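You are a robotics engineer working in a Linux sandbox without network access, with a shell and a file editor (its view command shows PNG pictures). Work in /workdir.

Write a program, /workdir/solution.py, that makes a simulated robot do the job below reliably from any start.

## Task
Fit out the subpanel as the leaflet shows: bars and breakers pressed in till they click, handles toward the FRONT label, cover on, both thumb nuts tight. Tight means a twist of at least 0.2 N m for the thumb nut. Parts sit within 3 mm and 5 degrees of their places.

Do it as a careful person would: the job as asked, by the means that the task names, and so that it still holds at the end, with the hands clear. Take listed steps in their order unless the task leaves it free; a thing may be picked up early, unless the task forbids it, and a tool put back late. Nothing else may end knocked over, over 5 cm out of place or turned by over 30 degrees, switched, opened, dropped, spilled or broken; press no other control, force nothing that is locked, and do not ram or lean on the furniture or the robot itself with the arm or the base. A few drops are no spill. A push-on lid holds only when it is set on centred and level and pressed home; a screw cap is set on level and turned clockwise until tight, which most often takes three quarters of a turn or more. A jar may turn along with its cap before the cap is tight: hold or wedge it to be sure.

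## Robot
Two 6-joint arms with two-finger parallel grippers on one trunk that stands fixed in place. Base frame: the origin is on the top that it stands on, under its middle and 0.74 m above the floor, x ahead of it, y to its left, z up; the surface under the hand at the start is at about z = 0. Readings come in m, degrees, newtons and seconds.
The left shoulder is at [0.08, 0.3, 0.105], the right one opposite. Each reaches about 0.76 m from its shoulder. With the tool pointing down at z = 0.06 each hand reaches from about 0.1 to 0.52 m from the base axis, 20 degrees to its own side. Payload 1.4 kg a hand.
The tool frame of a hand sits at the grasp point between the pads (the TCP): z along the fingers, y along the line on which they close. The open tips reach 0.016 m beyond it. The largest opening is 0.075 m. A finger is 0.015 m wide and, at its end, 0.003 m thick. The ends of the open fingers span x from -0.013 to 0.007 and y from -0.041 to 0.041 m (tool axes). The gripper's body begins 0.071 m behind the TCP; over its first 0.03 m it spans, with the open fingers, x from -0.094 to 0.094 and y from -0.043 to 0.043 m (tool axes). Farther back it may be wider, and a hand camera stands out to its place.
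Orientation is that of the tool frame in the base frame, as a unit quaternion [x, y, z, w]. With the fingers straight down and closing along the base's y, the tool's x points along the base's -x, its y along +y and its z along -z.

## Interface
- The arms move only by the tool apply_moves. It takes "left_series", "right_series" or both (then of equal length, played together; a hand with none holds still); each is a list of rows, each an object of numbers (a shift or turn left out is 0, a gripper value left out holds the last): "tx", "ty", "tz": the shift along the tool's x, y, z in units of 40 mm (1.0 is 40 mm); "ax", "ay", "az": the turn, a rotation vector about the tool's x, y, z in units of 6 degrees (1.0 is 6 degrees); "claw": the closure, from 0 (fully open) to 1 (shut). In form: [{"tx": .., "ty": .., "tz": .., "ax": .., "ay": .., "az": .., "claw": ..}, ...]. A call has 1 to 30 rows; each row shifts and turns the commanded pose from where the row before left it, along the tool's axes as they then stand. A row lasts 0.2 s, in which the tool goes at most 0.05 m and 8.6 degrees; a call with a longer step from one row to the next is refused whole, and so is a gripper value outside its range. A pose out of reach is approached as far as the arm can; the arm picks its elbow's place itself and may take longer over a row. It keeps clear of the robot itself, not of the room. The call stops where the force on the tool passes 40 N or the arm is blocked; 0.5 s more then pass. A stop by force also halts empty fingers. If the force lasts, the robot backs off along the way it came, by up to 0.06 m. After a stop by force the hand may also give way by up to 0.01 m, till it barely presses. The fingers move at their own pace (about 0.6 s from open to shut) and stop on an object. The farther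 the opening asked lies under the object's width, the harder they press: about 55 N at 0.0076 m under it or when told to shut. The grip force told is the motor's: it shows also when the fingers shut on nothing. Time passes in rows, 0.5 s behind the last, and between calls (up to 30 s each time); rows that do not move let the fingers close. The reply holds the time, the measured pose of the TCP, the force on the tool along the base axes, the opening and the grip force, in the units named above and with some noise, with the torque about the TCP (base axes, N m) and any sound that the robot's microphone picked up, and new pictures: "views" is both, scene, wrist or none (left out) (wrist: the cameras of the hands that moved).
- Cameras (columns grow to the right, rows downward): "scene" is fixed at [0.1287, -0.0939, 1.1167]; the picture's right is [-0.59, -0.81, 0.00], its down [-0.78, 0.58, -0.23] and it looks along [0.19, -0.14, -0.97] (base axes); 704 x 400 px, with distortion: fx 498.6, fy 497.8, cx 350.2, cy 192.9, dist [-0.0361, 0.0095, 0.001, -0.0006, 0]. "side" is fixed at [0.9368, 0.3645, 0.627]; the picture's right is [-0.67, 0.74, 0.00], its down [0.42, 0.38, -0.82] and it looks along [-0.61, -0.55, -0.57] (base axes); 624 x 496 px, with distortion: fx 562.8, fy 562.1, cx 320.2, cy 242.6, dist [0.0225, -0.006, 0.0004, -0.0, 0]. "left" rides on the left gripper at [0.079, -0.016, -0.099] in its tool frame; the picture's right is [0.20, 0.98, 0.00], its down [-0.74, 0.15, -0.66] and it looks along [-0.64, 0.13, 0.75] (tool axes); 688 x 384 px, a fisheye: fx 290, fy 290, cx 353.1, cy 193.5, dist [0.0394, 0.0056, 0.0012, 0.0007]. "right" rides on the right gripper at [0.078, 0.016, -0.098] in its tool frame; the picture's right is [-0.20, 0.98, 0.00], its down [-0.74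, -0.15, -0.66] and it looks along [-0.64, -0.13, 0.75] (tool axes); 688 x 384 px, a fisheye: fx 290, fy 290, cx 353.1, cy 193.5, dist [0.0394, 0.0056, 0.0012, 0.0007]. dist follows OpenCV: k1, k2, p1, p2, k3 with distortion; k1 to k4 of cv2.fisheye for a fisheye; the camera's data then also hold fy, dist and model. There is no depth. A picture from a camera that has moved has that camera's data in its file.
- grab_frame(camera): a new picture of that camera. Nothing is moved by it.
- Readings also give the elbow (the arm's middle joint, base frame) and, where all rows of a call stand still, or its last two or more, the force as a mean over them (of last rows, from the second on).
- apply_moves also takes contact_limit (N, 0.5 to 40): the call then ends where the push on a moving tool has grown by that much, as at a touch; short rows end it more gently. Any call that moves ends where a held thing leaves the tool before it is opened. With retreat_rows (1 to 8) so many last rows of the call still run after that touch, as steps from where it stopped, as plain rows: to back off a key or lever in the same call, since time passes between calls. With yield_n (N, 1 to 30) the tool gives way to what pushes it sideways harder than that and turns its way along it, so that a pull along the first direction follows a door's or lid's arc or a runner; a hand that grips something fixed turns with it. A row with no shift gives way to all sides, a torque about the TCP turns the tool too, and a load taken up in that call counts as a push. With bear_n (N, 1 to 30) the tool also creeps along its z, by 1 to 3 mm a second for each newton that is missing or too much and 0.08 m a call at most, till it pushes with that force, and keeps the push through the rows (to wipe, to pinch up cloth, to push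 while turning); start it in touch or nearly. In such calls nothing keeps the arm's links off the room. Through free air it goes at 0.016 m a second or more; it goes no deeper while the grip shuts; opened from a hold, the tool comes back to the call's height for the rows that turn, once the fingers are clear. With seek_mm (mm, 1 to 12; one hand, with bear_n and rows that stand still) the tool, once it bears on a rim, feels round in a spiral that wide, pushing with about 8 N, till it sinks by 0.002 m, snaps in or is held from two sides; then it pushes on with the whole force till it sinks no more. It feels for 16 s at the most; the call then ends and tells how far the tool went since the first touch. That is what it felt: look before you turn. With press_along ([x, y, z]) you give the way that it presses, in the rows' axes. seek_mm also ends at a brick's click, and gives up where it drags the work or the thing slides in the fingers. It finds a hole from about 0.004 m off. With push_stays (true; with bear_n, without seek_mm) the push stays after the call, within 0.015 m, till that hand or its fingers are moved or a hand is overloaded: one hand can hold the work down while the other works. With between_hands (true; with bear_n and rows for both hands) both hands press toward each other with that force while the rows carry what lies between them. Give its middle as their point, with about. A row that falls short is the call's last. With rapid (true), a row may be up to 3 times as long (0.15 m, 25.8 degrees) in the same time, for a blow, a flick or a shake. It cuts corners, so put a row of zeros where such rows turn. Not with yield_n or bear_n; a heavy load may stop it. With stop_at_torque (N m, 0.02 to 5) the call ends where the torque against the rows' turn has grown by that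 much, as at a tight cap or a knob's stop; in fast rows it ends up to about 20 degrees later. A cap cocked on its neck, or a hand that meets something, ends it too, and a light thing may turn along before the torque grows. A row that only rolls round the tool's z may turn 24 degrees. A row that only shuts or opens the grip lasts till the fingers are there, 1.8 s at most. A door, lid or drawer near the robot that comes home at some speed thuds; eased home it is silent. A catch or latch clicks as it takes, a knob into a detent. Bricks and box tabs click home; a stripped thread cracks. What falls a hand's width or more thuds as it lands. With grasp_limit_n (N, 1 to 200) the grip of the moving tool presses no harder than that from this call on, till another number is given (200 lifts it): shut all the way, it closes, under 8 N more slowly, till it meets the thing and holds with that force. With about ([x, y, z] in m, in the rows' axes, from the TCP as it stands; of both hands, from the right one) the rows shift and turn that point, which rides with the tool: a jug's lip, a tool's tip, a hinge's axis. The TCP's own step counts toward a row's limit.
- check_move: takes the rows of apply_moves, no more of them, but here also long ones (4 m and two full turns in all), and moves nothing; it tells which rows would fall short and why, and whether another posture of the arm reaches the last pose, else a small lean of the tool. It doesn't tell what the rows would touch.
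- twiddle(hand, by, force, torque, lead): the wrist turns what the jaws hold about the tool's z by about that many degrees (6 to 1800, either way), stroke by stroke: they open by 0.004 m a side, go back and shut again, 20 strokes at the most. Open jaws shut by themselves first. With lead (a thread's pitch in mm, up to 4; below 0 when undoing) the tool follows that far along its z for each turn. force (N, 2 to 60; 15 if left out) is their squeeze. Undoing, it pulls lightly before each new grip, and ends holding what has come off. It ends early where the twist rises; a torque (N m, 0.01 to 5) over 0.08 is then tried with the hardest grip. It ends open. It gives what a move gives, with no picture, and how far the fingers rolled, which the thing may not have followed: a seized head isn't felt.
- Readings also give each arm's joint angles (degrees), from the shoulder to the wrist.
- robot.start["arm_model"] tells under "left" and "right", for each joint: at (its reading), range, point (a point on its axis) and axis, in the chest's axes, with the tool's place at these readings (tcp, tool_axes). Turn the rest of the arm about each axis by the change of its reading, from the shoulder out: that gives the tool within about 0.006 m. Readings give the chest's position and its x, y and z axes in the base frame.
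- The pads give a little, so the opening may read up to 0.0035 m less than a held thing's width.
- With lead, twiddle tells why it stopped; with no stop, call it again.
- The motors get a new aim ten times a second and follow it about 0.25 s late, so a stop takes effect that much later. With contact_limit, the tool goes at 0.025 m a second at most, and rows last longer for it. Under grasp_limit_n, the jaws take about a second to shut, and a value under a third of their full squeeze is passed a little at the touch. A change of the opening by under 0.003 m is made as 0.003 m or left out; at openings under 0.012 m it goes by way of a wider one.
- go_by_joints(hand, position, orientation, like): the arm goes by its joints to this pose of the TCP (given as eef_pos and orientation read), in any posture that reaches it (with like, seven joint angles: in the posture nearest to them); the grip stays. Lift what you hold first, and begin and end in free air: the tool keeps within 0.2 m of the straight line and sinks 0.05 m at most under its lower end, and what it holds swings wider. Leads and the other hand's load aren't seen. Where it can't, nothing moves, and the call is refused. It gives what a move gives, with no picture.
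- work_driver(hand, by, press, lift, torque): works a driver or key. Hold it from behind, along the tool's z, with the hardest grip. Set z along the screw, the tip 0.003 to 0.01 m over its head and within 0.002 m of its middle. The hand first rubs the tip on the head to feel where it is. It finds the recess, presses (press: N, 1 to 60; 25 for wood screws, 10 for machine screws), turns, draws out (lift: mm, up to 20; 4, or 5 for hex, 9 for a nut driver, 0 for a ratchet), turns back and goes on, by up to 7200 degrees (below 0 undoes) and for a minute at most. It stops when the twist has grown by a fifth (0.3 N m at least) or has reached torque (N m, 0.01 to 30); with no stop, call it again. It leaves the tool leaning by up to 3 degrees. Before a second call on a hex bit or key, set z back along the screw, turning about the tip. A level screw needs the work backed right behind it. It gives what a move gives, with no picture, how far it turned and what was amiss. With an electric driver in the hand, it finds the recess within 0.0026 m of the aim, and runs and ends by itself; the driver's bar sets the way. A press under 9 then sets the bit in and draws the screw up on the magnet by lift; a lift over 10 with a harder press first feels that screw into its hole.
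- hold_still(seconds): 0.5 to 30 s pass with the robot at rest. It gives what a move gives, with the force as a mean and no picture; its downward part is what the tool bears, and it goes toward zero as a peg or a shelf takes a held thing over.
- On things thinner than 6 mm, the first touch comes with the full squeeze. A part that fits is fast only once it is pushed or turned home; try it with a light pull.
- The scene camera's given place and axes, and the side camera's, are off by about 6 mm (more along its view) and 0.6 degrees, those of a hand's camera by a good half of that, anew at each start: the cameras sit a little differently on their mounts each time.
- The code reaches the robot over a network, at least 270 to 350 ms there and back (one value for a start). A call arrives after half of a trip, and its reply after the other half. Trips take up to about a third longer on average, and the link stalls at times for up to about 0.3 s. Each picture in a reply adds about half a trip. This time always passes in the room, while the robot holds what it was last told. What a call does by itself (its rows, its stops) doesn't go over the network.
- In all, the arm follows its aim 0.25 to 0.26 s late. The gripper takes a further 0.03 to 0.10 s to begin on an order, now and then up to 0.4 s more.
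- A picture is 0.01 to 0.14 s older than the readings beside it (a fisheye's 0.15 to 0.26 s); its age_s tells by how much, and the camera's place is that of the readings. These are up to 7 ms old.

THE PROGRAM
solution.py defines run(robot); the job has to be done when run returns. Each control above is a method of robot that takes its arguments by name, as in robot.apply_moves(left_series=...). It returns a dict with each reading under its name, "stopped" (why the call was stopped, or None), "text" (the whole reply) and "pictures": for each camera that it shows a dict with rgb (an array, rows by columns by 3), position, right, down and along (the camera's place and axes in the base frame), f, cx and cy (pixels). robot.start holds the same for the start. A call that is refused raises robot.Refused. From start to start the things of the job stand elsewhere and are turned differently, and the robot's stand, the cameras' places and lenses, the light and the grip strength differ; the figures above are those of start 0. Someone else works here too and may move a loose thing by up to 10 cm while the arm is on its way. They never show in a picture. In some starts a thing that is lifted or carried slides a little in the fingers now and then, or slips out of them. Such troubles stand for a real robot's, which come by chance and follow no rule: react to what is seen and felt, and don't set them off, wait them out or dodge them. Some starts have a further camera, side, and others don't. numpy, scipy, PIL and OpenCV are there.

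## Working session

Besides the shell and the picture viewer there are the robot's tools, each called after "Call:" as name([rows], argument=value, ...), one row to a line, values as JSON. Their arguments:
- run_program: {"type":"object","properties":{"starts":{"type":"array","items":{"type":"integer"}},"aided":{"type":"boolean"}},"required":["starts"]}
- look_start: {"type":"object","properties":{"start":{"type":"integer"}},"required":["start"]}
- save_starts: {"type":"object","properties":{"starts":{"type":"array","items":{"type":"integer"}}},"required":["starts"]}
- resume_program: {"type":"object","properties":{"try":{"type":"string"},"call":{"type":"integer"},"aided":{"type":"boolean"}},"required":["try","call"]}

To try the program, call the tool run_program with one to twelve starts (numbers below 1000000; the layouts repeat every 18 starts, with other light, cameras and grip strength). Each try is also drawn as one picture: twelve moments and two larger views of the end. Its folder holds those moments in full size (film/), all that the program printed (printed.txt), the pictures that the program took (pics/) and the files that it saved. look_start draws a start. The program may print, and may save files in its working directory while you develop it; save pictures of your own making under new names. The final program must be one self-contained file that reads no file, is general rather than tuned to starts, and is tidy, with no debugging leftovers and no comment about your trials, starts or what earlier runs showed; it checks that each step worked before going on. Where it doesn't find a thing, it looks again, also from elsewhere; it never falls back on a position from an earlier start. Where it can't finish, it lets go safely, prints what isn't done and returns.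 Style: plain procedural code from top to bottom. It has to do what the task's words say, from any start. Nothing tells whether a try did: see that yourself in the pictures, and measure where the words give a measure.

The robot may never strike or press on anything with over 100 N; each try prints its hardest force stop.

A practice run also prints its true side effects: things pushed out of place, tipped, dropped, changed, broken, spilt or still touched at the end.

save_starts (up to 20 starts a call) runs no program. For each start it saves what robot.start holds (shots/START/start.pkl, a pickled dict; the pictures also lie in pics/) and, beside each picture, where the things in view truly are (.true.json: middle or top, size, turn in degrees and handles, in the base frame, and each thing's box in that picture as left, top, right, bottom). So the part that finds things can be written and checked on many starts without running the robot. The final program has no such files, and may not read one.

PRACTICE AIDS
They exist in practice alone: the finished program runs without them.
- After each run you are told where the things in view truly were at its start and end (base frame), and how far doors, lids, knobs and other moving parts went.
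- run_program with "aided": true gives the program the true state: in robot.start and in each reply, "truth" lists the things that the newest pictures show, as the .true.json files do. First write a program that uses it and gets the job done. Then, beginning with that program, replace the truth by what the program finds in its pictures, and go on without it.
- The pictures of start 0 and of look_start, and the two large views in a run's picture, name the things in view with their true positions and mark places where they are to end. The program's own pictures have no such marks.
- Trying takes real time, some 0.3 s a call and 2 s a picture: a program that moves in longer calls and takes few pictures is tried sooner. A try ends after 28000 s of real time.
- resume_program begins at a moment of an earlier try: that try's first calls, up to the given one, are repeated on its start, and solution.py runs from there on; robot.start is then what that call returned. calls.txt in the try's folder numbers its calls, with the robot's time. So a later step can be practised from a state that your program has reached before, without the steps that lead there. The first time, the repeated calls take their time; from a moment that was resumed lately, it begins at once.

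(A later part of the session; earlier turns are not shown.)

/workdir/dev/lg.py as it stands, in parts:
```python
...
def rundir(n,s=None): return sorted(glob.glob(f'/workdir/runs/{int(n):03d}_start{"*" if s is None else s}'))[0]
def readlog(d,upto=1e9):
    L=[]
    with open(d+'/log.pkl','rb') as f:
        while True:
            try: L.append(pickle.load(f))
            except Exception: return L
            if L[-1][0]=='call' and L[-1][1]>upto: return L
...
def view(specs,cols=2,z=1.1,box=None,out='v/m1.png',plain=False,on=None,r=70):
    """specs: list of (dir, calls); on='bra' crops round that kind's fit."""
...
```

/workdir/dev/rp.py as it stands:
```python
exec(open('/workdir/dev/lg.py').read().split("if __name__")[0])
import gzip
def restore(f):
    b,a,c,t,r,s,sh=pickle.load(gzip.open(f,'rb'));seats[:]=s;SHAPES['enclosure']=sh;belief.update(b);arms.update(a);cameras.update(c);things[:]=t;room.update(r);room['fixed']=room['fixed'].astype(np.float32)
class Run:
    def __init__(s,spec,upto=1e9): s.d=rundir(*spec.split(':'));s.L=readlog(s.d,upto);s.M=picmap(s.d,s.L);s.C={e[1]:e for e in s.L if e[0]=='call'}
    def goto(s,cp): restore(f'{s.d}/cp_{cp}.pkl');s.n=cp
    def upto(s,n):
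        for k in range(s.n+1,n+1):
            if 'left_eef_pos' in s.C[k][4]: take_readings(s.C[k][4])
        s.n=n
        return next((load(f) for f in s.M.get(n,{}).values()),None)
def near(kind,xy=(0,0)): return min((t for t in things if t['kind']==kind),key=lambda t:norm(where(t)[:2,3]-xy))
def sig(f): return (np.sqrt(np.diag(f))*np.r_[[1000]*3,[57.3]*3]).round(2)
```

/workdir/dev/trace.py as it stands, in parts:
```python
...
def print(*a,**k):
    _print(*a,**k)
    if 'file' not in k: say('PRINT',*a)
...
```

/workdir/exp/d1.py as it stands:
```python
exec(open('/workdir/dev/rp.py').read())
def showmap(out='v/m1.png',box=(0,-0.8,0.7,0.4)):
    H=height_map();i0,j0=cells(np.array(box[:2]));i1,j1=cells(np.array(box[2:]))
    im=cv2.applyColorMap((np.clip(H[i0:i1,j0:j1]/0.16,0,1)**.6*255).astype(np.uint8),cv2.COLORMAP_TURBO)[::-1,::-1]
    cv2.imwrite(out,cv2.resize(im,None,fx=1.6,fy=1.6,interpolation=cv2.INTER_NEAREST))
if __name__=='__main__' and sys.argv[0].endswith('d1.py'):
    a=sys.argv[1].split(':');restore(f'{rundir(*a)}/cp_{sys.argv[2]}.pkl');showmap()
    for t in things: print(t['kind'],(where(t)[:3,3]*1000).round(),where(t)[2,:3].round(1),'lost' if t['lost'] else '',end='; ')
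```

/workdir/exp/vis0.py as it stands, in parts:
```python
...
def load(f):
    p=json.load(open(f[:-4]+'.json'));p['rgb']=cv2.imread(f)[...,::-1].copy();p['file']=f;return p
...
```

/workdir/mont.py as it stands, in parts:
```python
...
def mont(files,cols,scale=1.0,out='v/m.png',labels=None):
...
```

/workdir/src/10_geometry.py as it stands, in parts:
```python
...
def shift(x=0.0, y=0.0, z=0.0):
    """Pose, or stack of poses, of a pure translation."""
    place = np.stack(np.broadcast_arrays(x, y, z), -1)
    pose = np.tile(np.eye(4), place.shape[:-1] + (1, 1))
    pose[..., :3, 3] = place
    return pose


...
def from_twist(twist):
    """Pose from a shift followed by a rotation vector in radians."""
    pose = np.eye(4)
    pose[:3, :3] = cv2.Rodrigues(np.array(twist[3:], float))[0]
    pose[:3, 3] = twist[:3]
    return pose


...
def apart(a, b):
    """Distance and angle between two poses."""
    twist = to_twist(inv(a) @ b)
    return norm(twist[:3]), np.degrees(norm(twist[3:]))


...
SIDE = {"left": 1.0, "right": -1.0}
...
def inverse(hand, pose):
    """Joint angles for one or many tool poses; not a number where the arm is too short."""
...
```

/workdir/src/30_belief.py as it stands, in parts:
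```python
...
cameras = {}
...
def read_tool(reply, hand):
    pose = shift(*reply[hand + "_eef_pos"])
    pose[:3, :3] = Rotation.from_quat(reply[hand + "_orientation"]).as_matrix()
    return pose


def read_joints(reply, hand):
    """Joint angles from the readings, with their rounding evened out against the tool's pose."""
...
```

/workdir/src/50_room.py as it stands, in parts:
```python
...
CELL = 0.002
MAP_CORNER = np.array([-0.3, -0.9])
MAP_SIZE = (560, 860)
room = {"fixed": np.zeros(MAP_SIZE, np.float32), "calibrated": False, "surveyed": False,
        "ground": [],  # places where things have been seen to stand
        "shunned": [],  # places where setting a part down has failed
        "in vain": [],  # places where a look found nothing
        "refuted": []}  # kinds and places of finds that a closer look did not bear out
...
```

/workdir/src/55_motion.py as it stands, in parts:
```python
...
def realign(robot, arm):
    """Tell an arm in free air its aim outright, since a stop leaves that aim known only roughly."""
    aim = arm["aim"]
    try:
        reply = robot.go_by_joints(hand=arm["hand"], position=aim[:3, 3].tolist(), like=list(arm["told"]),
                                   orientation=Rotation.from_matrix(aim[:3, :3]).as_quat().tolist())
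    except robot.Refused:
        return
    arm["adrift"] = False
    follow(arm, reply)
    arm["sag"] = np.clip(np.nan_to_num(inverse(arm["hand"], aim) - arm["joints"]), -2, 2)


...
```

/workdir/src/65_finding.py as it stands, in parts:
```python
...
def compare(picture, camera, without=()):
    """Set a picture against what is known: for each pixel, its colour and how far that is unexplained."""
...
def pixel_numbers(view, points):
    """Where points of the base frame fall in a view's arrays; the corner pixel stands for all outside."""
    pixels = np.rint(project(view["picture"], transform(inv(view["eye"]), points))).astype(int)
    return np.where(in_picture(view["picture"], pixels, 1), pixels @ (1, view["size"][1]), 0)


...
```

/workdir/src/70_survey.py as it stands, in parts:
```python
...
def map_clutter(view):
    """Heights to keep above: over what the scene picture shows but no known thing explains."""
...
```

View /workdir/v/m1.png

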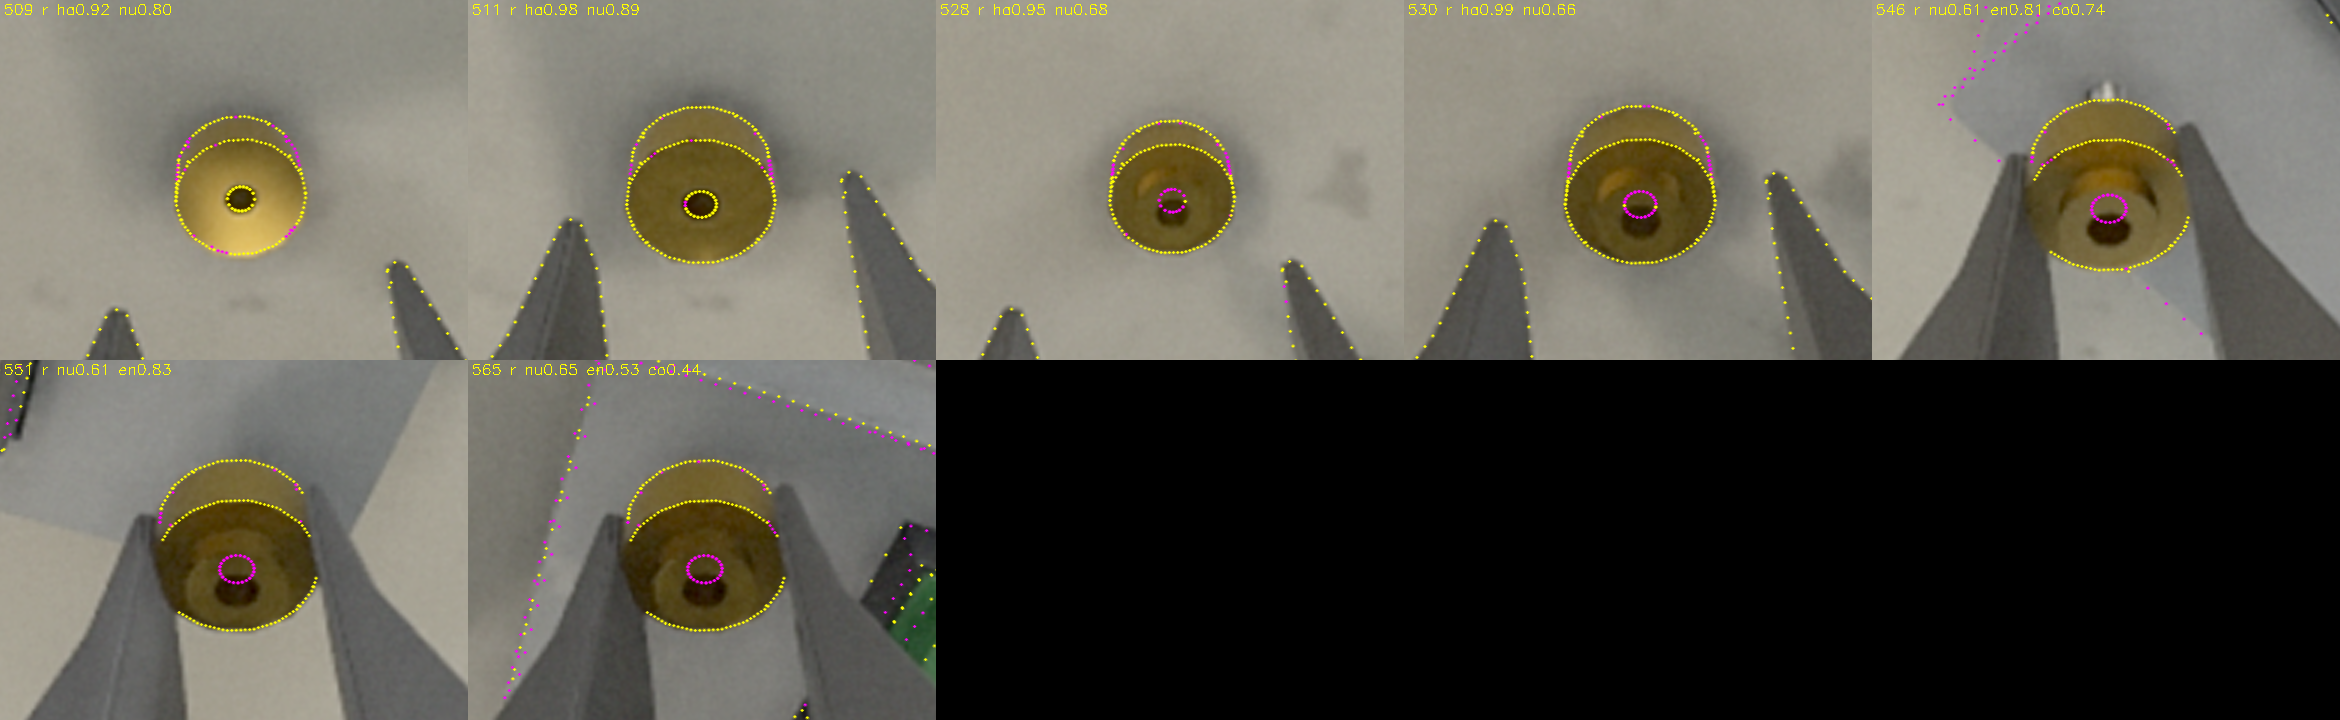

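```bash
cd /workdir && python dev/tv.py 28:36 0-170 'inspect' | cut -c1-60 | tr '\n' ';'; echo; python dev/tv.py 28:36 676-722; grep -n "force\|blocked" runs/028_start36/trace.txt | grep ">>" | head; python exp/d1.py 28:36 704; cp v/m1.png v/m2.png;  python dev/lg.py 28:36 683,689,706,708,714,716 "z=0.9,cols=3"
```

```text
[0] == survey ['brass' 'silver' 'green' 'red' 'red' 'blue' ';[5] found enclosure enclosure 0 0 [ 299 -212] su 0.57 sc 1.0;[5] found cover cover 0 0 [ 499 -213] su 0.85 sc 1.15;[24] found blue blue 0 0 [158 11] su 0.82 sc 0.73;[24] found red red 2 2 [290 14] su 0.68 sc 0.75;[24] found blue blue 2 2 [280 157] su 0.71 sc 0.59;[29] found nut nut 0 0 [542 68] su 0.90 sc 0.96;[29] found yellow yellow 2 2 [434 168] su 0.96 sc 0.41;[31] found nut nut 0 0 [ 522 -459] su 0.93 sc 1.00;[31] found silver silver 0 0 [ 451 -457] su 0.60 sc 0.94;[31] found green green 0 0 [ 381 -446] su 0.96 sc 0.54;[35] found brass brass 0 0 [474 24] su 0.76 sc 0.92;[35] found yellow yellow 0 0 [395 3] su 0.83 sc 0.59;[39] found blue blue 0 0 [ 399 -541] su 0.91 sc 0.78;[39] found red red 0 0 [ 262 -402] su 0.80 sc 0.43;[43] found red red 0 0 [379 50] su 0.86 sc 0.61;[51] found blue blue 2 2 [ 274 -458] su 0.70 sc 0.88;[163] surveyed missing ['red'] real 519;[163] == silver st0 [ 451 -459] right g0/6 cost 1.4 real 520;[166] look sil 0.68/1.4/367;[168] look sil 0.61/1.0/456;[170] down [-1.2 -0.6 1.3 -6 0.2 0.2];
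[677] inspect [ 530. -315.] -60
[681] surveyed missing ['red'] real 1840
[681] == yellow st2 [409 185] left g33/0 cost 3.6 real 1844 cpu 253 t 2010
[684] look yel 0.72/2.6/553
[684] PRINT Setback: a breaker is not of the colour or not the way round that it seemed
[684] == draw back
[687] == red st2 [409 185] left g58/0 cost 3.8 real 1861 cpu 257 t 2031
[689] look red 0.81/1.2/511
[691] look red 0.79/0.8/589
[693] down [-0.6 3.8 -0.3 -0.1 0 0.2]
[694] width 0.0556
[696] look red 0.90/3.9/545
[696] goal table st2 [364 98] in hand [1.4 -0.3 0.5 -0.2 0.2 -1.6]
[698] look red 0.90/1.1/546
[704] look red 0.86/0.8/528
[704] == red st2 [363 99] left g24/0 cost 2.3 real 1900 cpu 265 t 2071
[706] look red 0.93/3.8/954
[708] look red 0.89/1.5/894
[709] PRINT Setback: the fingers did not get round the part
[709] == draw back
[711] >> stopped in row 2 (left hand): the force on the tool passed its limit at 40 N (the readings are from after the stop); the commanded pose is no
[712] == red st2 [363 98] left g26/0 cost 2.6 real 1927 cpu 270 t 2094
[713] >> heard: thud
[715] look red 0.00/0.7/940 BAD
[716] look red 0.00/0.1/944 BAD
[716] LOST red [363. 98. 12.]
[716] PRINT Setback: the red part is not seen where it should be
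[716] == draw back
[719] == survey ['red' 'yellow']
[722] inspect [385. 86.] 0
388:[711]   >> stopped in row 2 (left hand): the force on the tool passed its limit at 40 N (the readings are from after the stop); the commanded pose is now the measured one
enclosure [ 294. -205.    1.] [0. 0. 1.] ; cover [ 496. -209.    0.] [ 0. -0.  1.] ; nut [545.  68.  -0.] [0. 0. 1.] ; red [363.  99.  12.] [1. 0. 0.] ; nut [ 520. -461.   -0.] [-0. -0.  1.] ; blue [ 279. -562.   12.] [ 1. -0. -0.] ; 
```

View /workdir/v/m2.png

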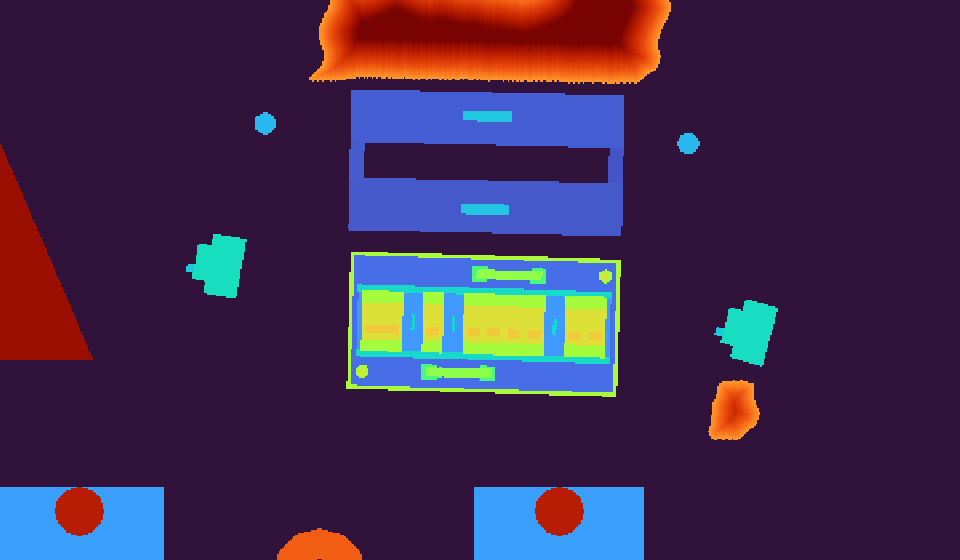

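View /workdir/v/m1.png

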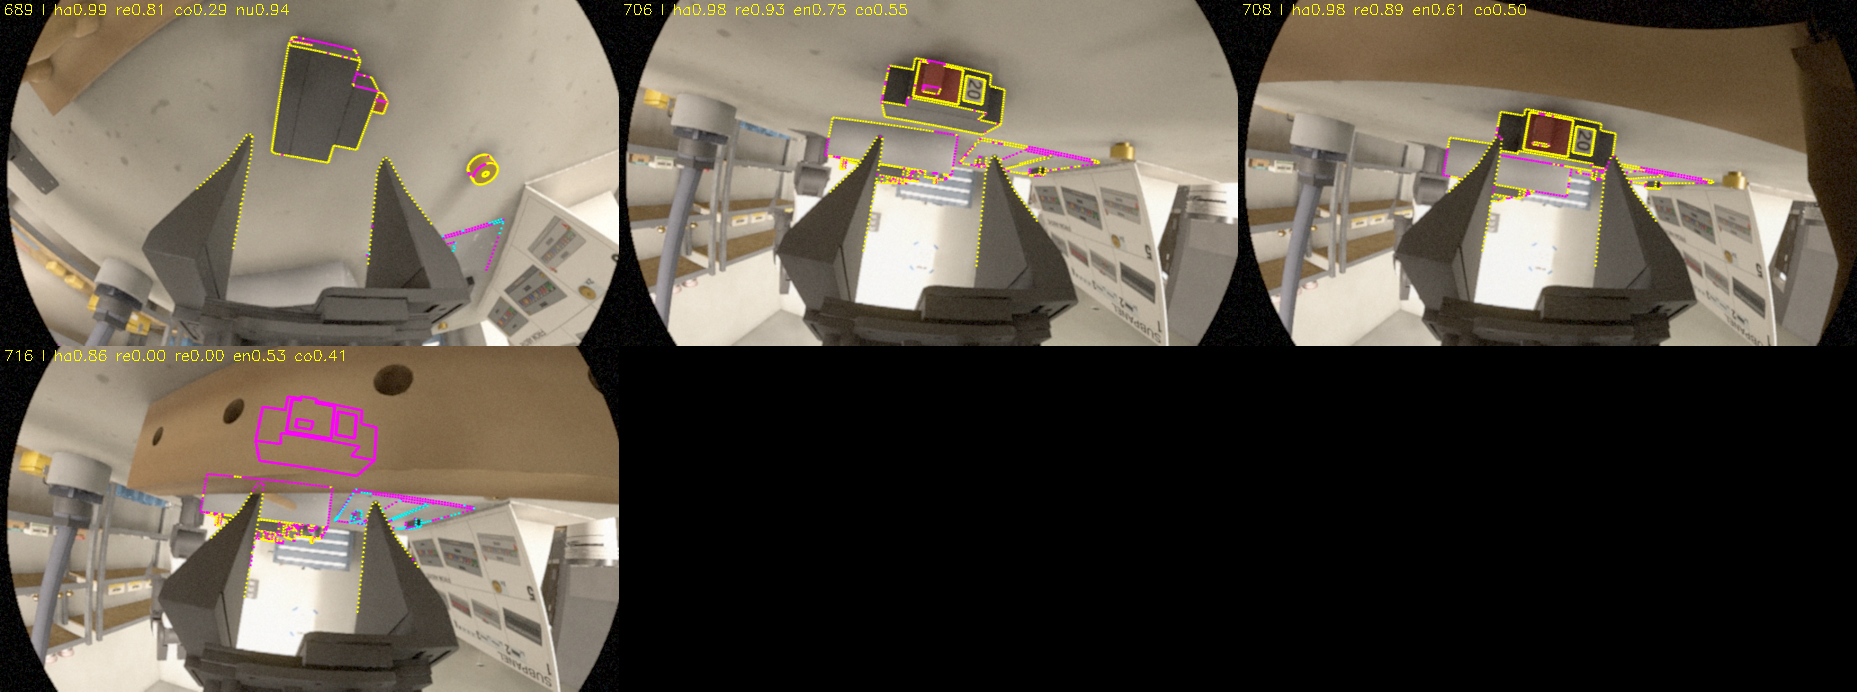

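```bash
cd /workdir && cat > exp/cm1.py <<'E'
exec(open('/workdir/dev/rp.py').read())
def overlay(view):
    spots = MAP_CORNER + CELL * np.stack(np.indices(MAP_SIZE), -1)
    n = pixel_numbers(view, np.pad(spots, ((0, 0), (0, 0), (0, 1))))
    im=view['picture']['rgb'].reshape(-1,3)[n][...,::-1].astype(np.float32);im*=170/np.quantile(im,.9);im=im.clip(0,255).astype(np.uint8).copy()
    for h,c in ((.05,(0,0,255)),(.149,(0,255,255))):
        cv2.drawContours(im,cv2.findContours((room['fixed']>h).astype(np.uint8),cv2.RETR_LIST,cv2.CHAIN_APPROX_NONE)[0],-1,c,1)
    return cv2.resize(im[100:520][::-1,::-1],None,fx=.6,fy=.6,interpolation=cv2.INTER_AREA)
if __name__=='__main__':
  ims=[];lab=[]
  for spec in sys.argv[1:]:
    R=Run(spec,200);cps=sorted(int(f.split('_')[-1][:-4]) for f in glob.glob(R.d+'/cp_*.pkl'));cp=cps[1]
    c=max(c for c in R.M if c<=cp and 'scene' in R.M[c]);R.goto(cp);view=compare(load(R.M[c]['scene']),cameras['scene']);map_clutter(view);ims.append(overlay(view));lab.append(spec)
  mont(ims,3,1,'v/m1.png',lab)
E
export OMP_NUM_THREADS=1; python exp/cm1.py 28:36 28:37 28:38 28:39 28:40 28:41 28:42 28:43 24:27 24:25 24:24 24:23
```

```text
(no output)
```

View /workdir/v/m1.png

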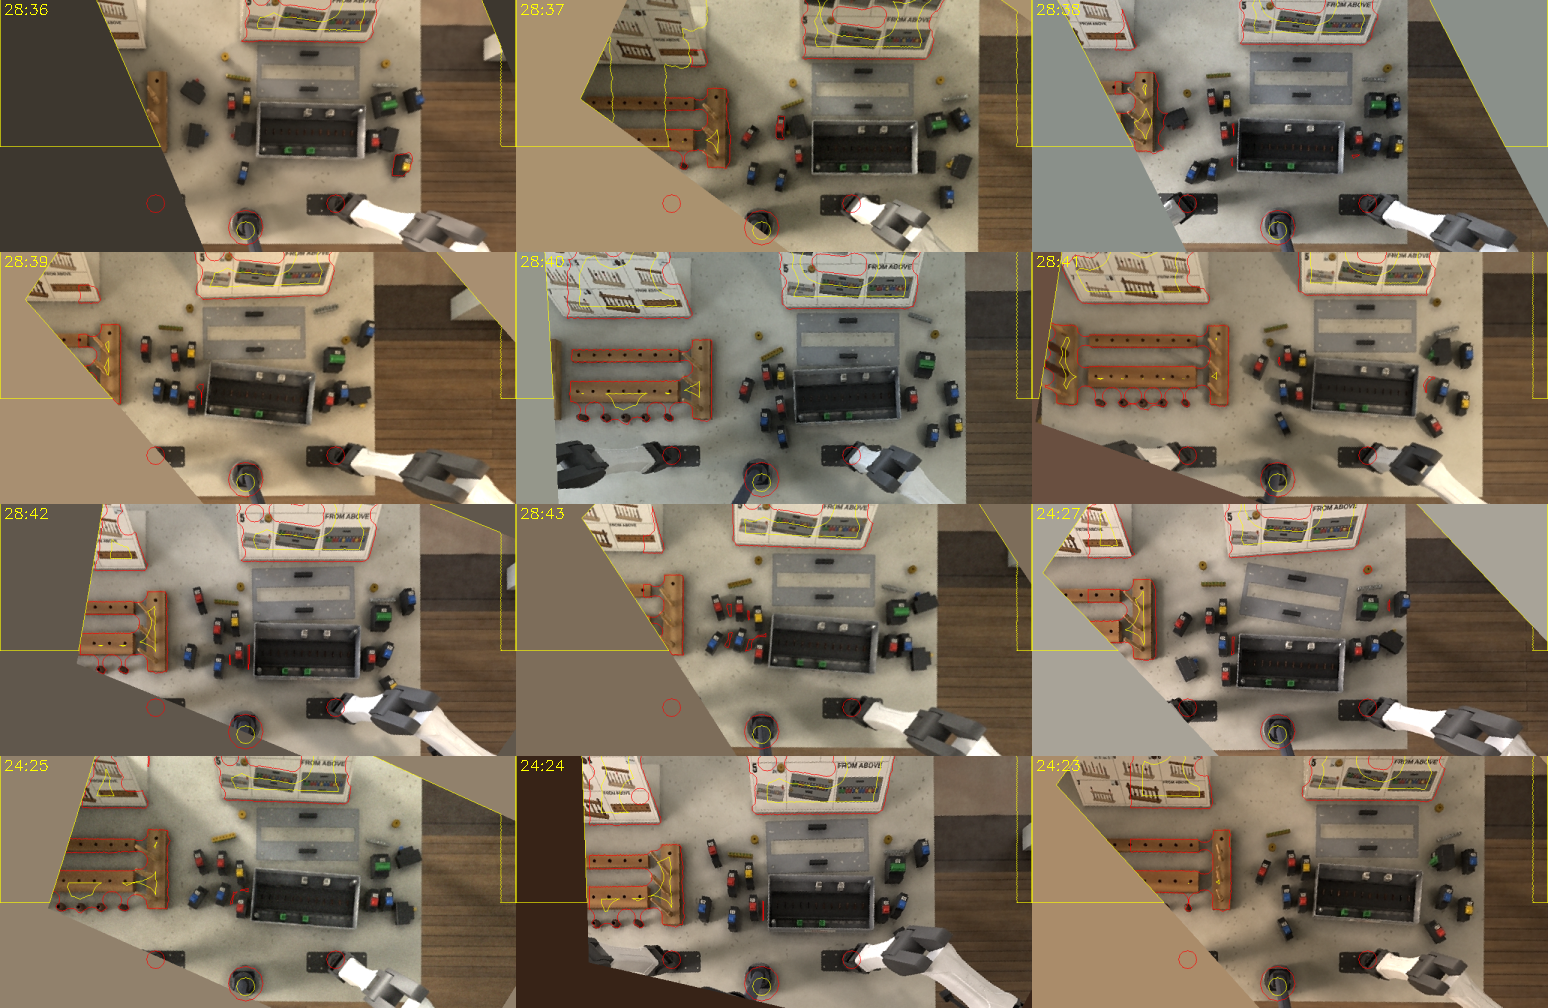

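```bash
cd /workdir && python dev/tv.py 28:38 0-133 'inspect' | cut -c1-60 | tr '\n' ';'; echo; python dev/tv.py 28:38 604-615; echo; python dev/tv.py 28:37 20-122 'inspect|off|width' | cut -c1-70 | tr '\n' ';';echo; python dev/tv.py 28:42 48-107 | cut -c1-100 | tr '\n' ';'; echo; python dev/tv.py 28:39 770-790; python dev/tv.py 28:39 625-636
```

```text
[0] == survey ['brass' 'silver' 'green' 'red' 'red' 'blue' ';[5] found enclosure enclosure 0 0 [252 -39] su 0.64 sc 1.01;[5] found cover cover 0 0 [481 -80] su 0.97 sc 1.20;[24] found nut nut 0 0 [424 299] su 0.98 sc 0.91;[24] found brass brass 0 0 [485 197] su 0.88 sc 0.89;[24] found red red 0 0 [396 215] su 0.89 sc 0.61;[24] found yellow yellow 0 0 [389 167] su 0.78 sc 0.58;[24] found red red 1 1 [331 328] su 0.70 sc 0.25;[28] found nut nut 0 0 [ 508 -361] su 0.94 sc 0.94;[28] found green green 0 0 [ 384 -313] su 0.89 sc 0.87;[28] found silver silver 0 0 [ 472 -321] su 0.75 sc 0.79;[28] found blue blue 0 0 [ 380 -370] su 0.82 sc 0.73;[30] found yellow yellow 0 0 [ 247 -378] su 0.82 sc 0.47;[30] found blue blue 0 0 [ 253 -308] su 0.77 sc 0.37;[38] found blue blue 0 0 [172 214] su 0.71 sc 0.53;[38] found blue blue 0 0 [164 278] su 0.85 sc 0.35;[38] found red red 0 0 [290 175] su 0.77 sc 0.39;[131] found red red 0 0 [ 274 -250] su 0.74 sc 0.29;[133] surveyed missing [] real 495;[133] == brass st0 [485 197] left g0/0 cost 0.6 real 495 cpu;
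[604] look red 0.75/2.8/469
[604] == red st2 [375 302] right g24/0 cost 2.3 real 1591 cpu 199 t 1685
[609] look red 0.85/3.6/975
[611] look red 0.84/1.2/943
[612] PRINT Setback: the fingers did not get round the part
[612] == draw back
[615] == red st2 [376 302] right g26/0 cost 2.5 real 1614 cpu 201 t 1722

[22] found nut nut 0 0 [ 456 -104] su 0.95 sc 0.95;[24] found silver silver 0 0 [ 409 -641] su 0.69 sc 1.00;[24] found nut nut 0 0 [ 466 -590] su 0.94 sc 0.95;[24] found blue blue 0 0 [ 335 -653] su 0.79 sc 0.62;[26] found yellow yellow 2 2 [ 187 -651] su 0.79 sc 0.98;[26] found green green 0 0 [ 317 -571] su 0.86 sc 0.57;[26] found blue blue 0 0 [ 80 -607] su 0.94 sc 0.47;[30] found blue blue 0 0 [154 26] su 0.91 sc 0.41;[30] found red red 0 0 [ 210 -123] su 0.90 sc 0.64;[35] found brass brass 2 2 [ 386 -102] su 0.97 sc 0.89;[35] found red red 0 0 [274 38] su 0.73 sc 0.48;[37] found blue red 1 2 [ 196 -542] su 0.67 sc 0.74;[39] found blue blue 0 0 [132 -67] su 0.88 sc 0.64;[39] found red yellow 1 2 [ 309 -114] su 0.74 sc 0.45;[46] PRINT Setback: the arm did not get to where it was sent;[46] == draw back;[49] == survey ['red'];[55] found red red 0 0 [306 -65] su 0.85 sc 0.66;[58] surveyed missing [] real 254;[58] == silver st0 [ 410 -641] right g17/0 cost 0.9 real 255 cpu 53 t ;[60] look sil 0.60/1.9/474;[62] look sil 0.67/1.1/508;[63] down [1.7 0.6 -1 0 0 0];[66] look sil 0.58/0.7/374;[66] goal 1 in hand [-1.4 -0.1 0.8 0.5 -0.8 0.1];[68] look sil 0.72/1.8/268 enc 0.66/1.3/2221;[70] look sil 0.69/1.7/318 enc 0.57/1.1/1987;[72] look sil 0.71/1.3/333 enc 0.59/1.6/1789;[77] >> heard: snap;[81] look sil 0.77/3.2/444 enc 0.53/1.7/2081;[81] == brass st2 [ 387 -102] right g31/0 cost 6.9 real 316 cpu 57 t 2;[83] look bra 0.47/5.2/164;[85] look bra 0.66/2.5/107;[87] down [-3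 -0.3 -2 0.1 -0.8 0.4];[90] look bra 0.76/3.7/85;[90] goal table st3 [ 411 -552] in hand [2.7 -0.9 4.6 1.8 3.6 0.7];[92] look bra 0.91/1.7/89;[98] look bra 0.64/3.4/109;[98] == brass st3 [ 412 -546] right g51/0 cost 4.7 real 353 cpu 61 t 3;[100] look bra 0.67/4.1/290;[102] look bra 0.48/1.5/485;[104] look bra 0.49/2.1/502;[105] down [-0.6 0.4 -0.4 -0.2 0 -0.1];[108] look bra 0.54/1.6/343;[108] goal table st3 [399 -72] in hand [-1.3 0.2 0.8 0.4 1.1 0.3];[110] look bra 0.59/1.9/350;[116] look bra 0.55/0.8/486;[116] == brass st3 [396 -73] right g7/0 cost 2.8 real 392 cpu 64 t 373;[118] look bra 0.40/6.3/382 BAD;[119] look bra 0.40/7.0/382 BAD;[119] LOST brass [396. -72. 40.];[119] PRINT Setback: the brass part is not seen where it should be;[119] == draw back;[122] == survey ['brass'];
[48] surveyed missing [] real 231;[48] == brass st0 [407 63] right g2/0 cost 1.4 real 231 cpu 48 t 207;[51] look bra 0.80/2.0/541;[53] look bra 0.70/2.2/588;[55] look bra 0.74/1.9/530;[57] PRINT Setback: the fingers did not get round the part;[57] == draw back;[60] == silver st0 [ 413 -452] right g0/12 cost 1.6 real 257 cpu 52 t 238;[62] look sil 0.29/2.2/434 BAD;[63] look sil 0.75/1.9/485;[65] look sil 0.77/1.5/651;[67] down [-0.3 2.1 0.9 12.1 0 -0.1];[68] width 0.0091;[70] look sil 0.71/1.8/444;[70] goal 1 in hand [0.9 -0.4 -2.9 -0.6 -0.5 0.1];[72] look sil 0.56/1.6/340 enc 0.63/1.3/2200;[74] look sil 0.58/1.5/337 enc 0.68/0.6/1494;[74] off [-0.7 0.7 -0.7 0.2 0 0.3];[76] look sil 0.61/1.2/375 enc 0.68/1.5/1493;[76] off [-0.5 -0.1 0.5 -0.1 0.2 0];[78] bear [4 0 -1.0] F [0.8 4.1 2.3] off [2 0.4 0.5 0.2 -0.5 0.2];[79] bear [2 -3.5 -3.0] F [2.6 0.5 2.9] off [1.6 -2.7 0.5 0.1 -0.2 0];[80] bear [3 -2.5 -3.0] F [1.6 0.8 0.9] off [2.2 -2.6 -0.6 -0.1 -0.5 -0.2];[81] >> heard: snap;[81] bear [1 -1.5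 -6.0] F [-0.7 1.7 4.6] off [1.3 -2.3 -0.7 0.2 -0.7 -0.1];[85] look sil 0.60/2.6/528 enc 0.60/1.7/2049;[85] off [0.2 -1.3 0 -3.5 -0.7 -0.6];[85] == brass st0 [407 64] left g17/0 cost 1.7 real 319 cpu 57 t 295;[89] look bra 0.83/1.2/559;[91] look bra 0.87/1.6/535;[92] down [-0.4 -0.6 0 0 0 0.3];[93] width 0.0091;[95] look bra 0.73/0.6/449;[95] goal 0 in hand [0.2 -0.2 -0.2 -0.6 -0.1 0.1];[97] look bra 0.77/1.5/469 enc 0.71/0.7/3385;[99] look bra 0.78/1.0/463 enc 0.67/1.4/2967;[99] off [1.4 1.2 1.9 0.1 -0.4 0.0];[102] look bra 0.77/0.6/468 enc 0.69/0.9/2850;[102] off [-1.3 -0.6 -6 -0.4 0.8 -0.1];[104] look bra 0.78/0.3/474 enc 0.66/0.6/2828;[104] off [-0.2 -0.2 0.8 -0.1 0.2 -0.1];[106] bear [-4 0 -1.0] F [1 -5.2 -0.8] off [2.5 2.3 0.6 0 -0.3 0.2];[107] bear [-2 3.5 -3.0] F [-3.8 -0.4 2.2] off [0.7 -2.8 0.8 -1.1 -0.1 -0.1];[107] Traceback (most recent call last):;[107] END real 374 cpu 60 t 352;
[770] look nut 0.77/0.2/149 enc 0.82/0.9/2276
[770] off [-1.1 -0.1 0.9 0 -0.2 0.3]
[772] look nut 0.74/0.4/149 enc 0.81/0.6/2486
[772] off [-0.3 2 -0.5 0.1 -0.1 0.3]
[775] look nut 0.74/0.3/150 enc 0.77/0.9/2648
[775] off [-1 -2.7 -1 -0.3 0.1 -0.1]
[778] look nut 0.76/0.2/150 enc 0.77/0.3/2662
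[778] off [-0.1 -0.8 -1.2 -0.2 0.1 0.1]
[780] bear [0 0 -4] F [1.2 -0.2 2.3] off [0.3 1.1 -0.8 0.2 0.2 0.2]
[781] bear [0 0 -5] F [-0.3 -1.9 4.3] off [0.5 1.2 -1.6 -0.2 -0.1 0.8]
[782] bear [0 0 3] F [-1.5 0.5 -10.2] off [-0.2 0.2 -4.8 -0.4 0.2 0.6]
[783] look nut 0.80/1.8/172 enc 0.40/1.8/922 BAD
[784] look nut 0.90/0.5/170 enc 0.38/1.6/914 BAD
[784] LOST enclosure [257. -41. 1.]
[784] PRINT Setback: the enclosure part is not seen where it should be
[784] == draw back
[787] look nut 0.88/2.4/138
[787] == survey ['enclosure']
[788] >> heard: thud
[788] >> stopped in row 12 (left hand): the held thing left the tool; the commanded pose is now the measured one
[788] LOST nut [346. 314. 200.]
[788] PRINT Setback: a part has slipped out of the fingers
[788] == draw back
[627] look nut 0.93/0.8/159 enc 0.64/1.1/1372
[627] off [1 -1.6 -1.5 -0.4 -0.2 -0.2]
[629] look nut 0.92/0.7/159 enc 0.65/1.1/1142
[629] off [0.5 -0.1 -0.8 -0.3 -0.2 -0.1]
[631] bear [0 0 -4] F [0.5 -0.4 8.0] off [0.1 1.4 4.2 0 -0.1 -0.2]
[632] bear [0 0 -5] F [1.1 1.4 6.1] off [1.9 2.1 4.8 0.6 -1.3 0.5]
[633] bear [0 0 3] F [-1.6 -0.2 -0.6] off [-0.2 0.8 4.7 0.5 -0.4 0.0]
[634] look nut 0.72/1.8/142 enc 0.79/0.9/2881
[634] off [-0.9 -0.1 15.1 -0.5 0.8 -120.1]
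[634] PRINT Setback: the nut did not take on its stud
[634] == draw back
```

```bash
cd /workdir && cat dev/calls.py; python dev/calls.py 28:37 46;  python dev/calls.py 28:38 610,612; python dev/calls.py 28:42 54,56,57; cat > /tmp/p.py <<'E'
exec(open('/workdir/dev/rp.py').read())
for spec,cp,cs in (('28:37',0,(45,46)),('28:38',604,(610,612)),('28:42',48,(54,56,57))):
    R=Run(spec,max(cs))
    for c in cs:
        e=R.C[c];h='left' if 'left_series' in e[3] else 'right';print(spec,c,h,read_joints(e[4],h).round(1),e[4][h+'_force'],e[4][h+'_wrist_torque'],[l for l in e[4]['text'].splitlines() if 'reach' in l or 'allow' in l])
E
python /tmp/p.py; python dev/lg.py 28:38 609,611 28:42 55 28:37 43,45 "z=0.9,cols=3"
```

```text
import sys,pickle,glob,numpy as np
a=sys.argv[1].split(':');d=sorted(glob.glob(f'/workdir/runs/{int(a[0]):03d}_start{a[1] if len(a)>1 else "*"}'))[0];W=[int(x) for x in sys.argv[2].split(',')]
with open(d+'/log.pkl','rb') as f:
    while True:
        try: e=pickle.load(f)
        except Exception: break
        if e[0]=='call' and e[1]>max(W): break
        if e[0]=='call' and e[1] in W:
            h=[k[:-7] for k in e[3] if k.endswith('_series')];r=e[4];h=h[0] if h else 'right'
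            print(e[1],e[2],{k:(len(v) if k.endswith('series') else v) for k,v in e[3].items()},r.get(h+'_eef_pos'),r.get(h+'_joint angles'),r.get(h+'_force'),r.get(h+'_wrist_torque'),r.get(h+'_width'),r.get('stopped'))
            for l in r.get('text','').splitlines():
                if (l.split(':')[0] not in r or 'out of reach' in l or l.startswith('heard')) and not l.startswith('chest') and 'joints allow' not in l and l.strip(): print('    ',l[:300])
46 apply_moves {'left_series': 13} [0.6268, 0.2009, 0.1711] [9.8, 45.6, 0.0, 37.7, 54.1, 89.6, -0.1] [1.5, 0.2, 1.6] [0.04, 0.04, 0.02] 0.0749 None
610 apply_moves {'right_series': 5} [0.3284, 0.2633, 0.0436] [67.9, 52.0, 0.0, 59.1, 21.7, 106.9, 15.3] [2.3, 3.7, -0.2] [-0.02, -0.04, -0.03] 0.0614 None
612 apply_moves {'right_series': 7} [0.3345, 0.2738, 0.0374] [67.7, 54.9, 0.0, 55.9, 20.8, 106.6, 15.1] [-1.7, -3.8, 0.1] [0.02, -0.01, -0.03] 0.0614 None
54 apply_moves {'right_series': 3} [0.4003, 0.0804, 0.0434] [49.0, 60.0, 0.0, 32.2, 75.7, 84.4, -32.8] [2.4, 1.0, -0.2] [-0.02, -0.02, 0.02] 0.0271 None
56 apply_moves {'right_series': 5} [0.4008, 0.0781, 0.0235] [48.9, 59.4, 0.0, 37.9, 71.5, 84.7, -33.2] [1.8, 2.0, 0.6] [-0.05, 0.02, -0.02] 0.0271 None
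57 apply_moves {'right_series': 4} [0.4068, 0.0831, 0.0402] [48.8, 58.2, 0.0, 36.6, 71.1, 84.7, -33.5] [-1.5, -2.4, -0.1] [0.0, -0.05, 0.01] 0.0271 None
28:37 45 left [18.1 36.6 32.2 63.4 -1.1 -0.3] [3.8, 0.8, 1.8] [-0.06, 0.05, 0.0] ["left joints allow a turn about the tool's z of: [120.0, -120.0]"]
28:37 46 left [-9.8 45.6 37.7 54.1 -0.4  0.1] [1.5, 0.2, 1.6] [0.04, 0.04, 0.02] ["left joints allow a turn about the tool's z of: [120.0, -120.0]"]
28:38 610 right [ 67.9  52.   59.1  21.7 -16.9  15.3] [2.3, 3.7, -0.2] [-0.02, -0.04, -0.03] ["right joints allow a turn about the tool's z of: [100.0, -130.0]"]
28:38 612 right [ 67.7  54.9  55.9  20.8 -16.6  15.1] [-1.7, -3.8, 0.1] [0.02, -0.01, -0.03] ["right joints allow a turn about the tool's z of: [100.0, -130.0]"]
28:42 54 right [ 49.   60.   32.2  75.7   5.6 -32.8] [2.4, 1.0, -0.2] [-0.02, -0.02, 0.02] ["right joints allow a turn about the tool's z of: [150.0, -80.0]"]
28:42 56 right [ 48.9  59.4  37.9  71.5   5.3 -33.2] [1.8, 2.0, 0.6] [-0.05, 0.02, -0.02] ["right joints allow a turn about the tool's z of: [150.0, -80.0]"]
28:42 57 right [ 48.8  58.2  36.6  71.1   5.3 -33.5] [-1.5, -2.4, -0.1] [0.0, -0.05, 0.01] ["right joints allow a turn about the tool's z of: [150.0, -80.0]"]
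```

View /workdir/v/m1.png

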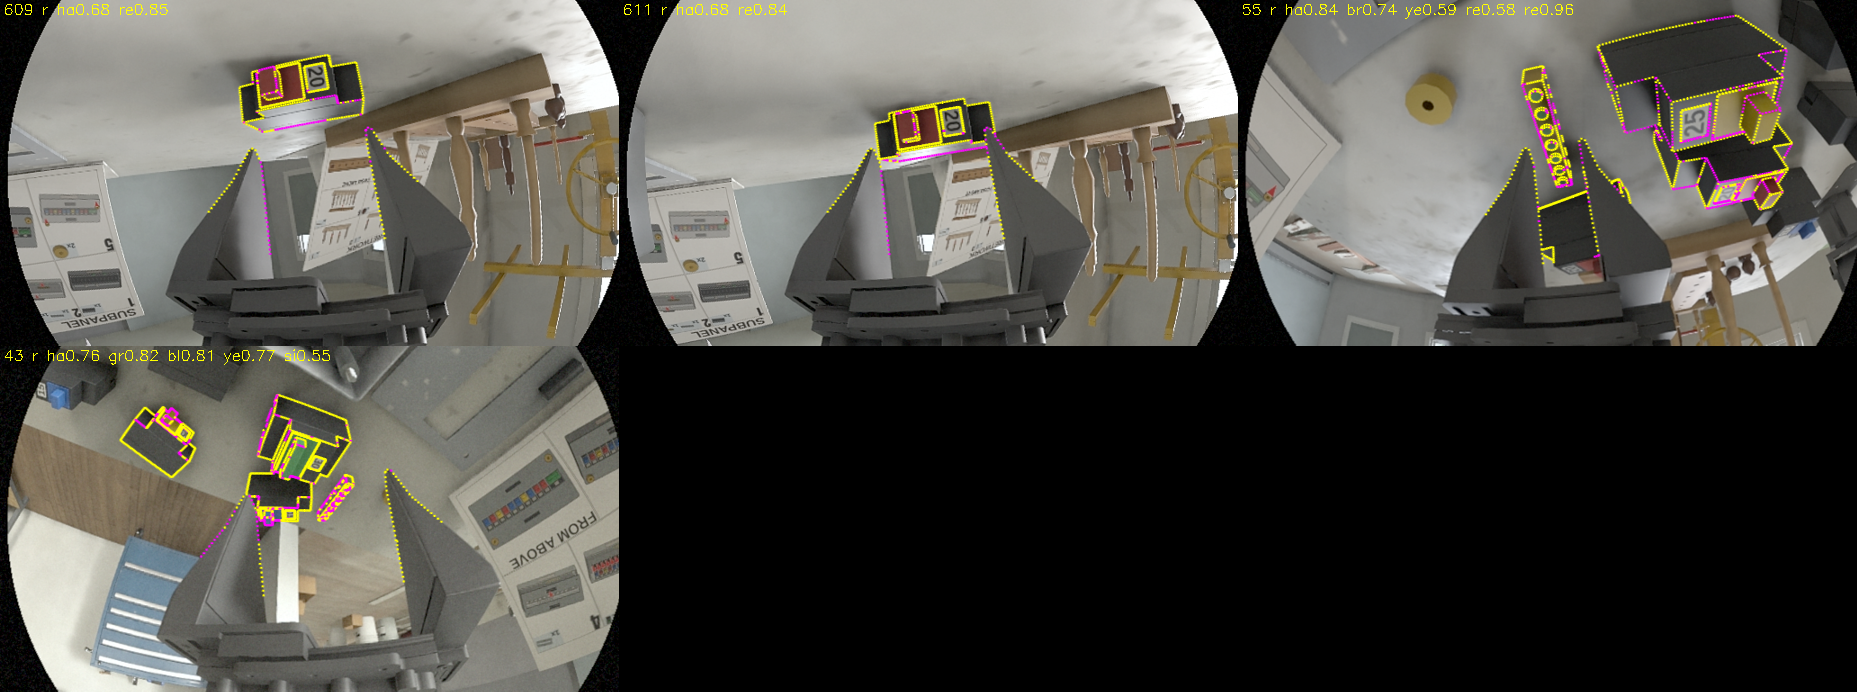

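```bash
cd /workdir && cat > exp/fr1.py <<'E'
exec(open('/workdir/dev/rp.py').read())
for spec in sys.argv[1:]:
    d=rundir(*spec.split(':'));L=readlog(d,1e9);S=L[0][1];aim={h:read_tool(S,h) for h in SIDE};prev={h:read_joints(S,h) for h in SIDE};ok={h:True for h in SIDE};D={h:[] for h in SIDE}
    for e in L:
        if e[0]!='call' or 'left_eef_pos' not in e[4]: continue
        k,r=e[3],e[4]
        if e[2]=='go_by_joints':
            h=k['hand'];aim[h]=shift(*k['position']);aim[h][:3,:3]=Rotation.from_quat(k['orientation']).as_matrix();ok[h]=True;prev[h]=read_joints(r,h);continue
        for h in SIDE:
            if h+'_series' not in k: continue
            A=[aim[h]]
            for row in k[h+'_series']: A.append(A[-1]@from_twist(np.r_[[row.get(a,0)*.04 for a in ('tx','ty','tz')],np.radians([row.get(a,0)*6 for a in ('ax','ay','az')])]))
            aim[h]=A[-1];q=read_joints(r,h)
            if r['stopped'] or 'out of reach' in r['text']: ok[h]=False
            if ok[h] and len(A)>3 and len(A)<31 and apart(A[-1],A[-2])[0]>1e-6:
                c=inverse(h,np.array(A));last=c[-1]-c[-4]
                D[h].append((e[1],c[-1]-q,last,q-prev[h],q,r[h+'_width']))
            prev[h]=q
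    for h in SIDE:
        if len(D[h])<15: continue
        dev,last,mv,q=(np.array([x[i] for x in D[h]]) for i in (1,2,3,4));out=[]
        for j in range(5):
            m=(np.abs(last[:,j])>.3)&(np.abs(mv[:,j])>.5)&(np.sign(last[:,j])==np.sign(mv[:,j]))&(np.abs(dev[:,j])<2)
            p,n=dev[m&(last[:,j]>0),j],dev[m&(last[:,j]<0),j]
            out.append(f"j{j+1} +{np.median(p):.2f}({np.subtract(*np.quantile(p,(.84,.16)))/2:.2f}) {np.median(n):.2f}({np.subtract(*np.quantile(n,(.84,.16)))/2:.2f})")
        print(spec,h[0],len(dev),' '.join(out))
    pickle.dump(D,open(f'/tmp/fr_{spec}.pkl','wb'))
E
python exp/fr1.py 28:36 28:37 28:38 28:39 28:40 28:41 28:42 28:43 2>&1 | grep -v Warn
```

```text
  return _methods._mean(a, axis=axis, dtype=dtype,
  ret = ret.dtype.type(ret / rcount)
28:36 l 145 j1 +0.15(0.34) -0.07(0.20) j2 +0.21(0.50) -0.72(0.44) j3 +0.40(0.48) -0.25(0.44) j4 +0.02(0.28) -0.33(0.41) j5 +0.22(0.79) -0.16(0.15)
28:36 r 363 j1 +0.06(0.23) -0.35(0.32) j2 +0.25(0.48) -0.64(0.35) j3 +0.87(0.57) 0.15(0.73) j4 +-0.26(0.66) -0.69(0.53) j5 +0.10(0.29) -0.39(0.29)
28:37 l 30 j1 +0.28(0.26) 0.05(0.09) j2 +0.91(0.52) -0.53(0.44) j3 +0.02(0.53) -0.80(0.53) j4 +0.24(0.14) -0.20(0.34) j5 +0.41(0.21) -0.61(0.22)
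28:37 r 297 j1 +0.17(0.27) -0.18(0.27) j2 +0.41(0.42) -0.56(0.38) j3 +-0.03(0.35) -0.87(0.44) j4 +0.72(0.30) 0.04(0.29) j5 +0.28(0.56) -0.41(0.61)
28:38 l 147 j1 +0.25(0.17) -0.04(0.16) j2 +0.66(0.30) -0.59(0.25) j3 +-0.16(0.41) -1.11(0.42) j4 +0.61(0.29) 0.19(0.34) j5 +0.50(0.24) 0.07(0.18)
28:38 r 193 j1 +0.15(0.18) -0.11(0.16) j2 +0.70(0.46) -0.45(0.37) j3 +0.54(0.26) -0.24(0.56) j4 +-0.30(0.22) -0.65(0.36) j5 +0.40(0.45) -0.51(0.18)
28:39 l 407 j1 +0.13(0.27) -0.33(0.30) j2 +-0.03(0.64) -0.63(0.47) j3 +0.31(0.51) -0.18(0.73) j4 +0.35(0.35) -0.14(0.42) j5 +0.11(0.13) -0.25(0.25)
28:39 r 282 j1 +-0.15(0.33) -0.36(0.26) j2 +0.56(0.49) -0.42(0.36) j3 +0.31(0.69) -0.24(0.94) j4 +-0.23(0.72) -0.58(0.48) j5 +0.48(0.71) -0.31(0.40)
28:40 l 16 j1 +0.22(0.10) -0.15(0.14) j2 +0.43(0.20) -0.53(0.25) j3 +0.16(0.34) -0.68(0.04) j4 +0.36(0.03) -0.28(0.28) j5 +0.66(0.26) -0.21(0.00)
28:40 r 335 j1 +0.21(0.22) -0.12(0.16) j2 +0.56(0.31) -0.47(0.33) j3 +0.11(0.29) -0.66(0.34) j4 +0.30(0.30) -0.17(0.29) j5 +0.20(0.28) -0.62(0.33)
28:41 r 244 j1 +0.35(0.26) -0.14(0.16) j2 +0.31(0.31) -0.79(0.37) j3 +0.55(0.33) -0.18(0.45) j4 +0.03(0.34) -0.39(0.30) j5 +0.48(0.39) -0.36(0.09)
Traceback (most recent call last):
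  File "/workdir/exp/fr1.py", line 25, in <module>
    out.append(f"j{j+1} +{np.median(p):.2f}({np.subtract(*np.quantile(p,(.84,.16)))/2:.2f}) {np.median(n):.2f}({np.subtract(*np.quantile(n,(.84,.16)))/2:.2f})")
                                                          ~~~~~~~~~~~^^^^^^^^^^^^^
IndexError: index -1 is out of bounds for axis 0 with size 0
```

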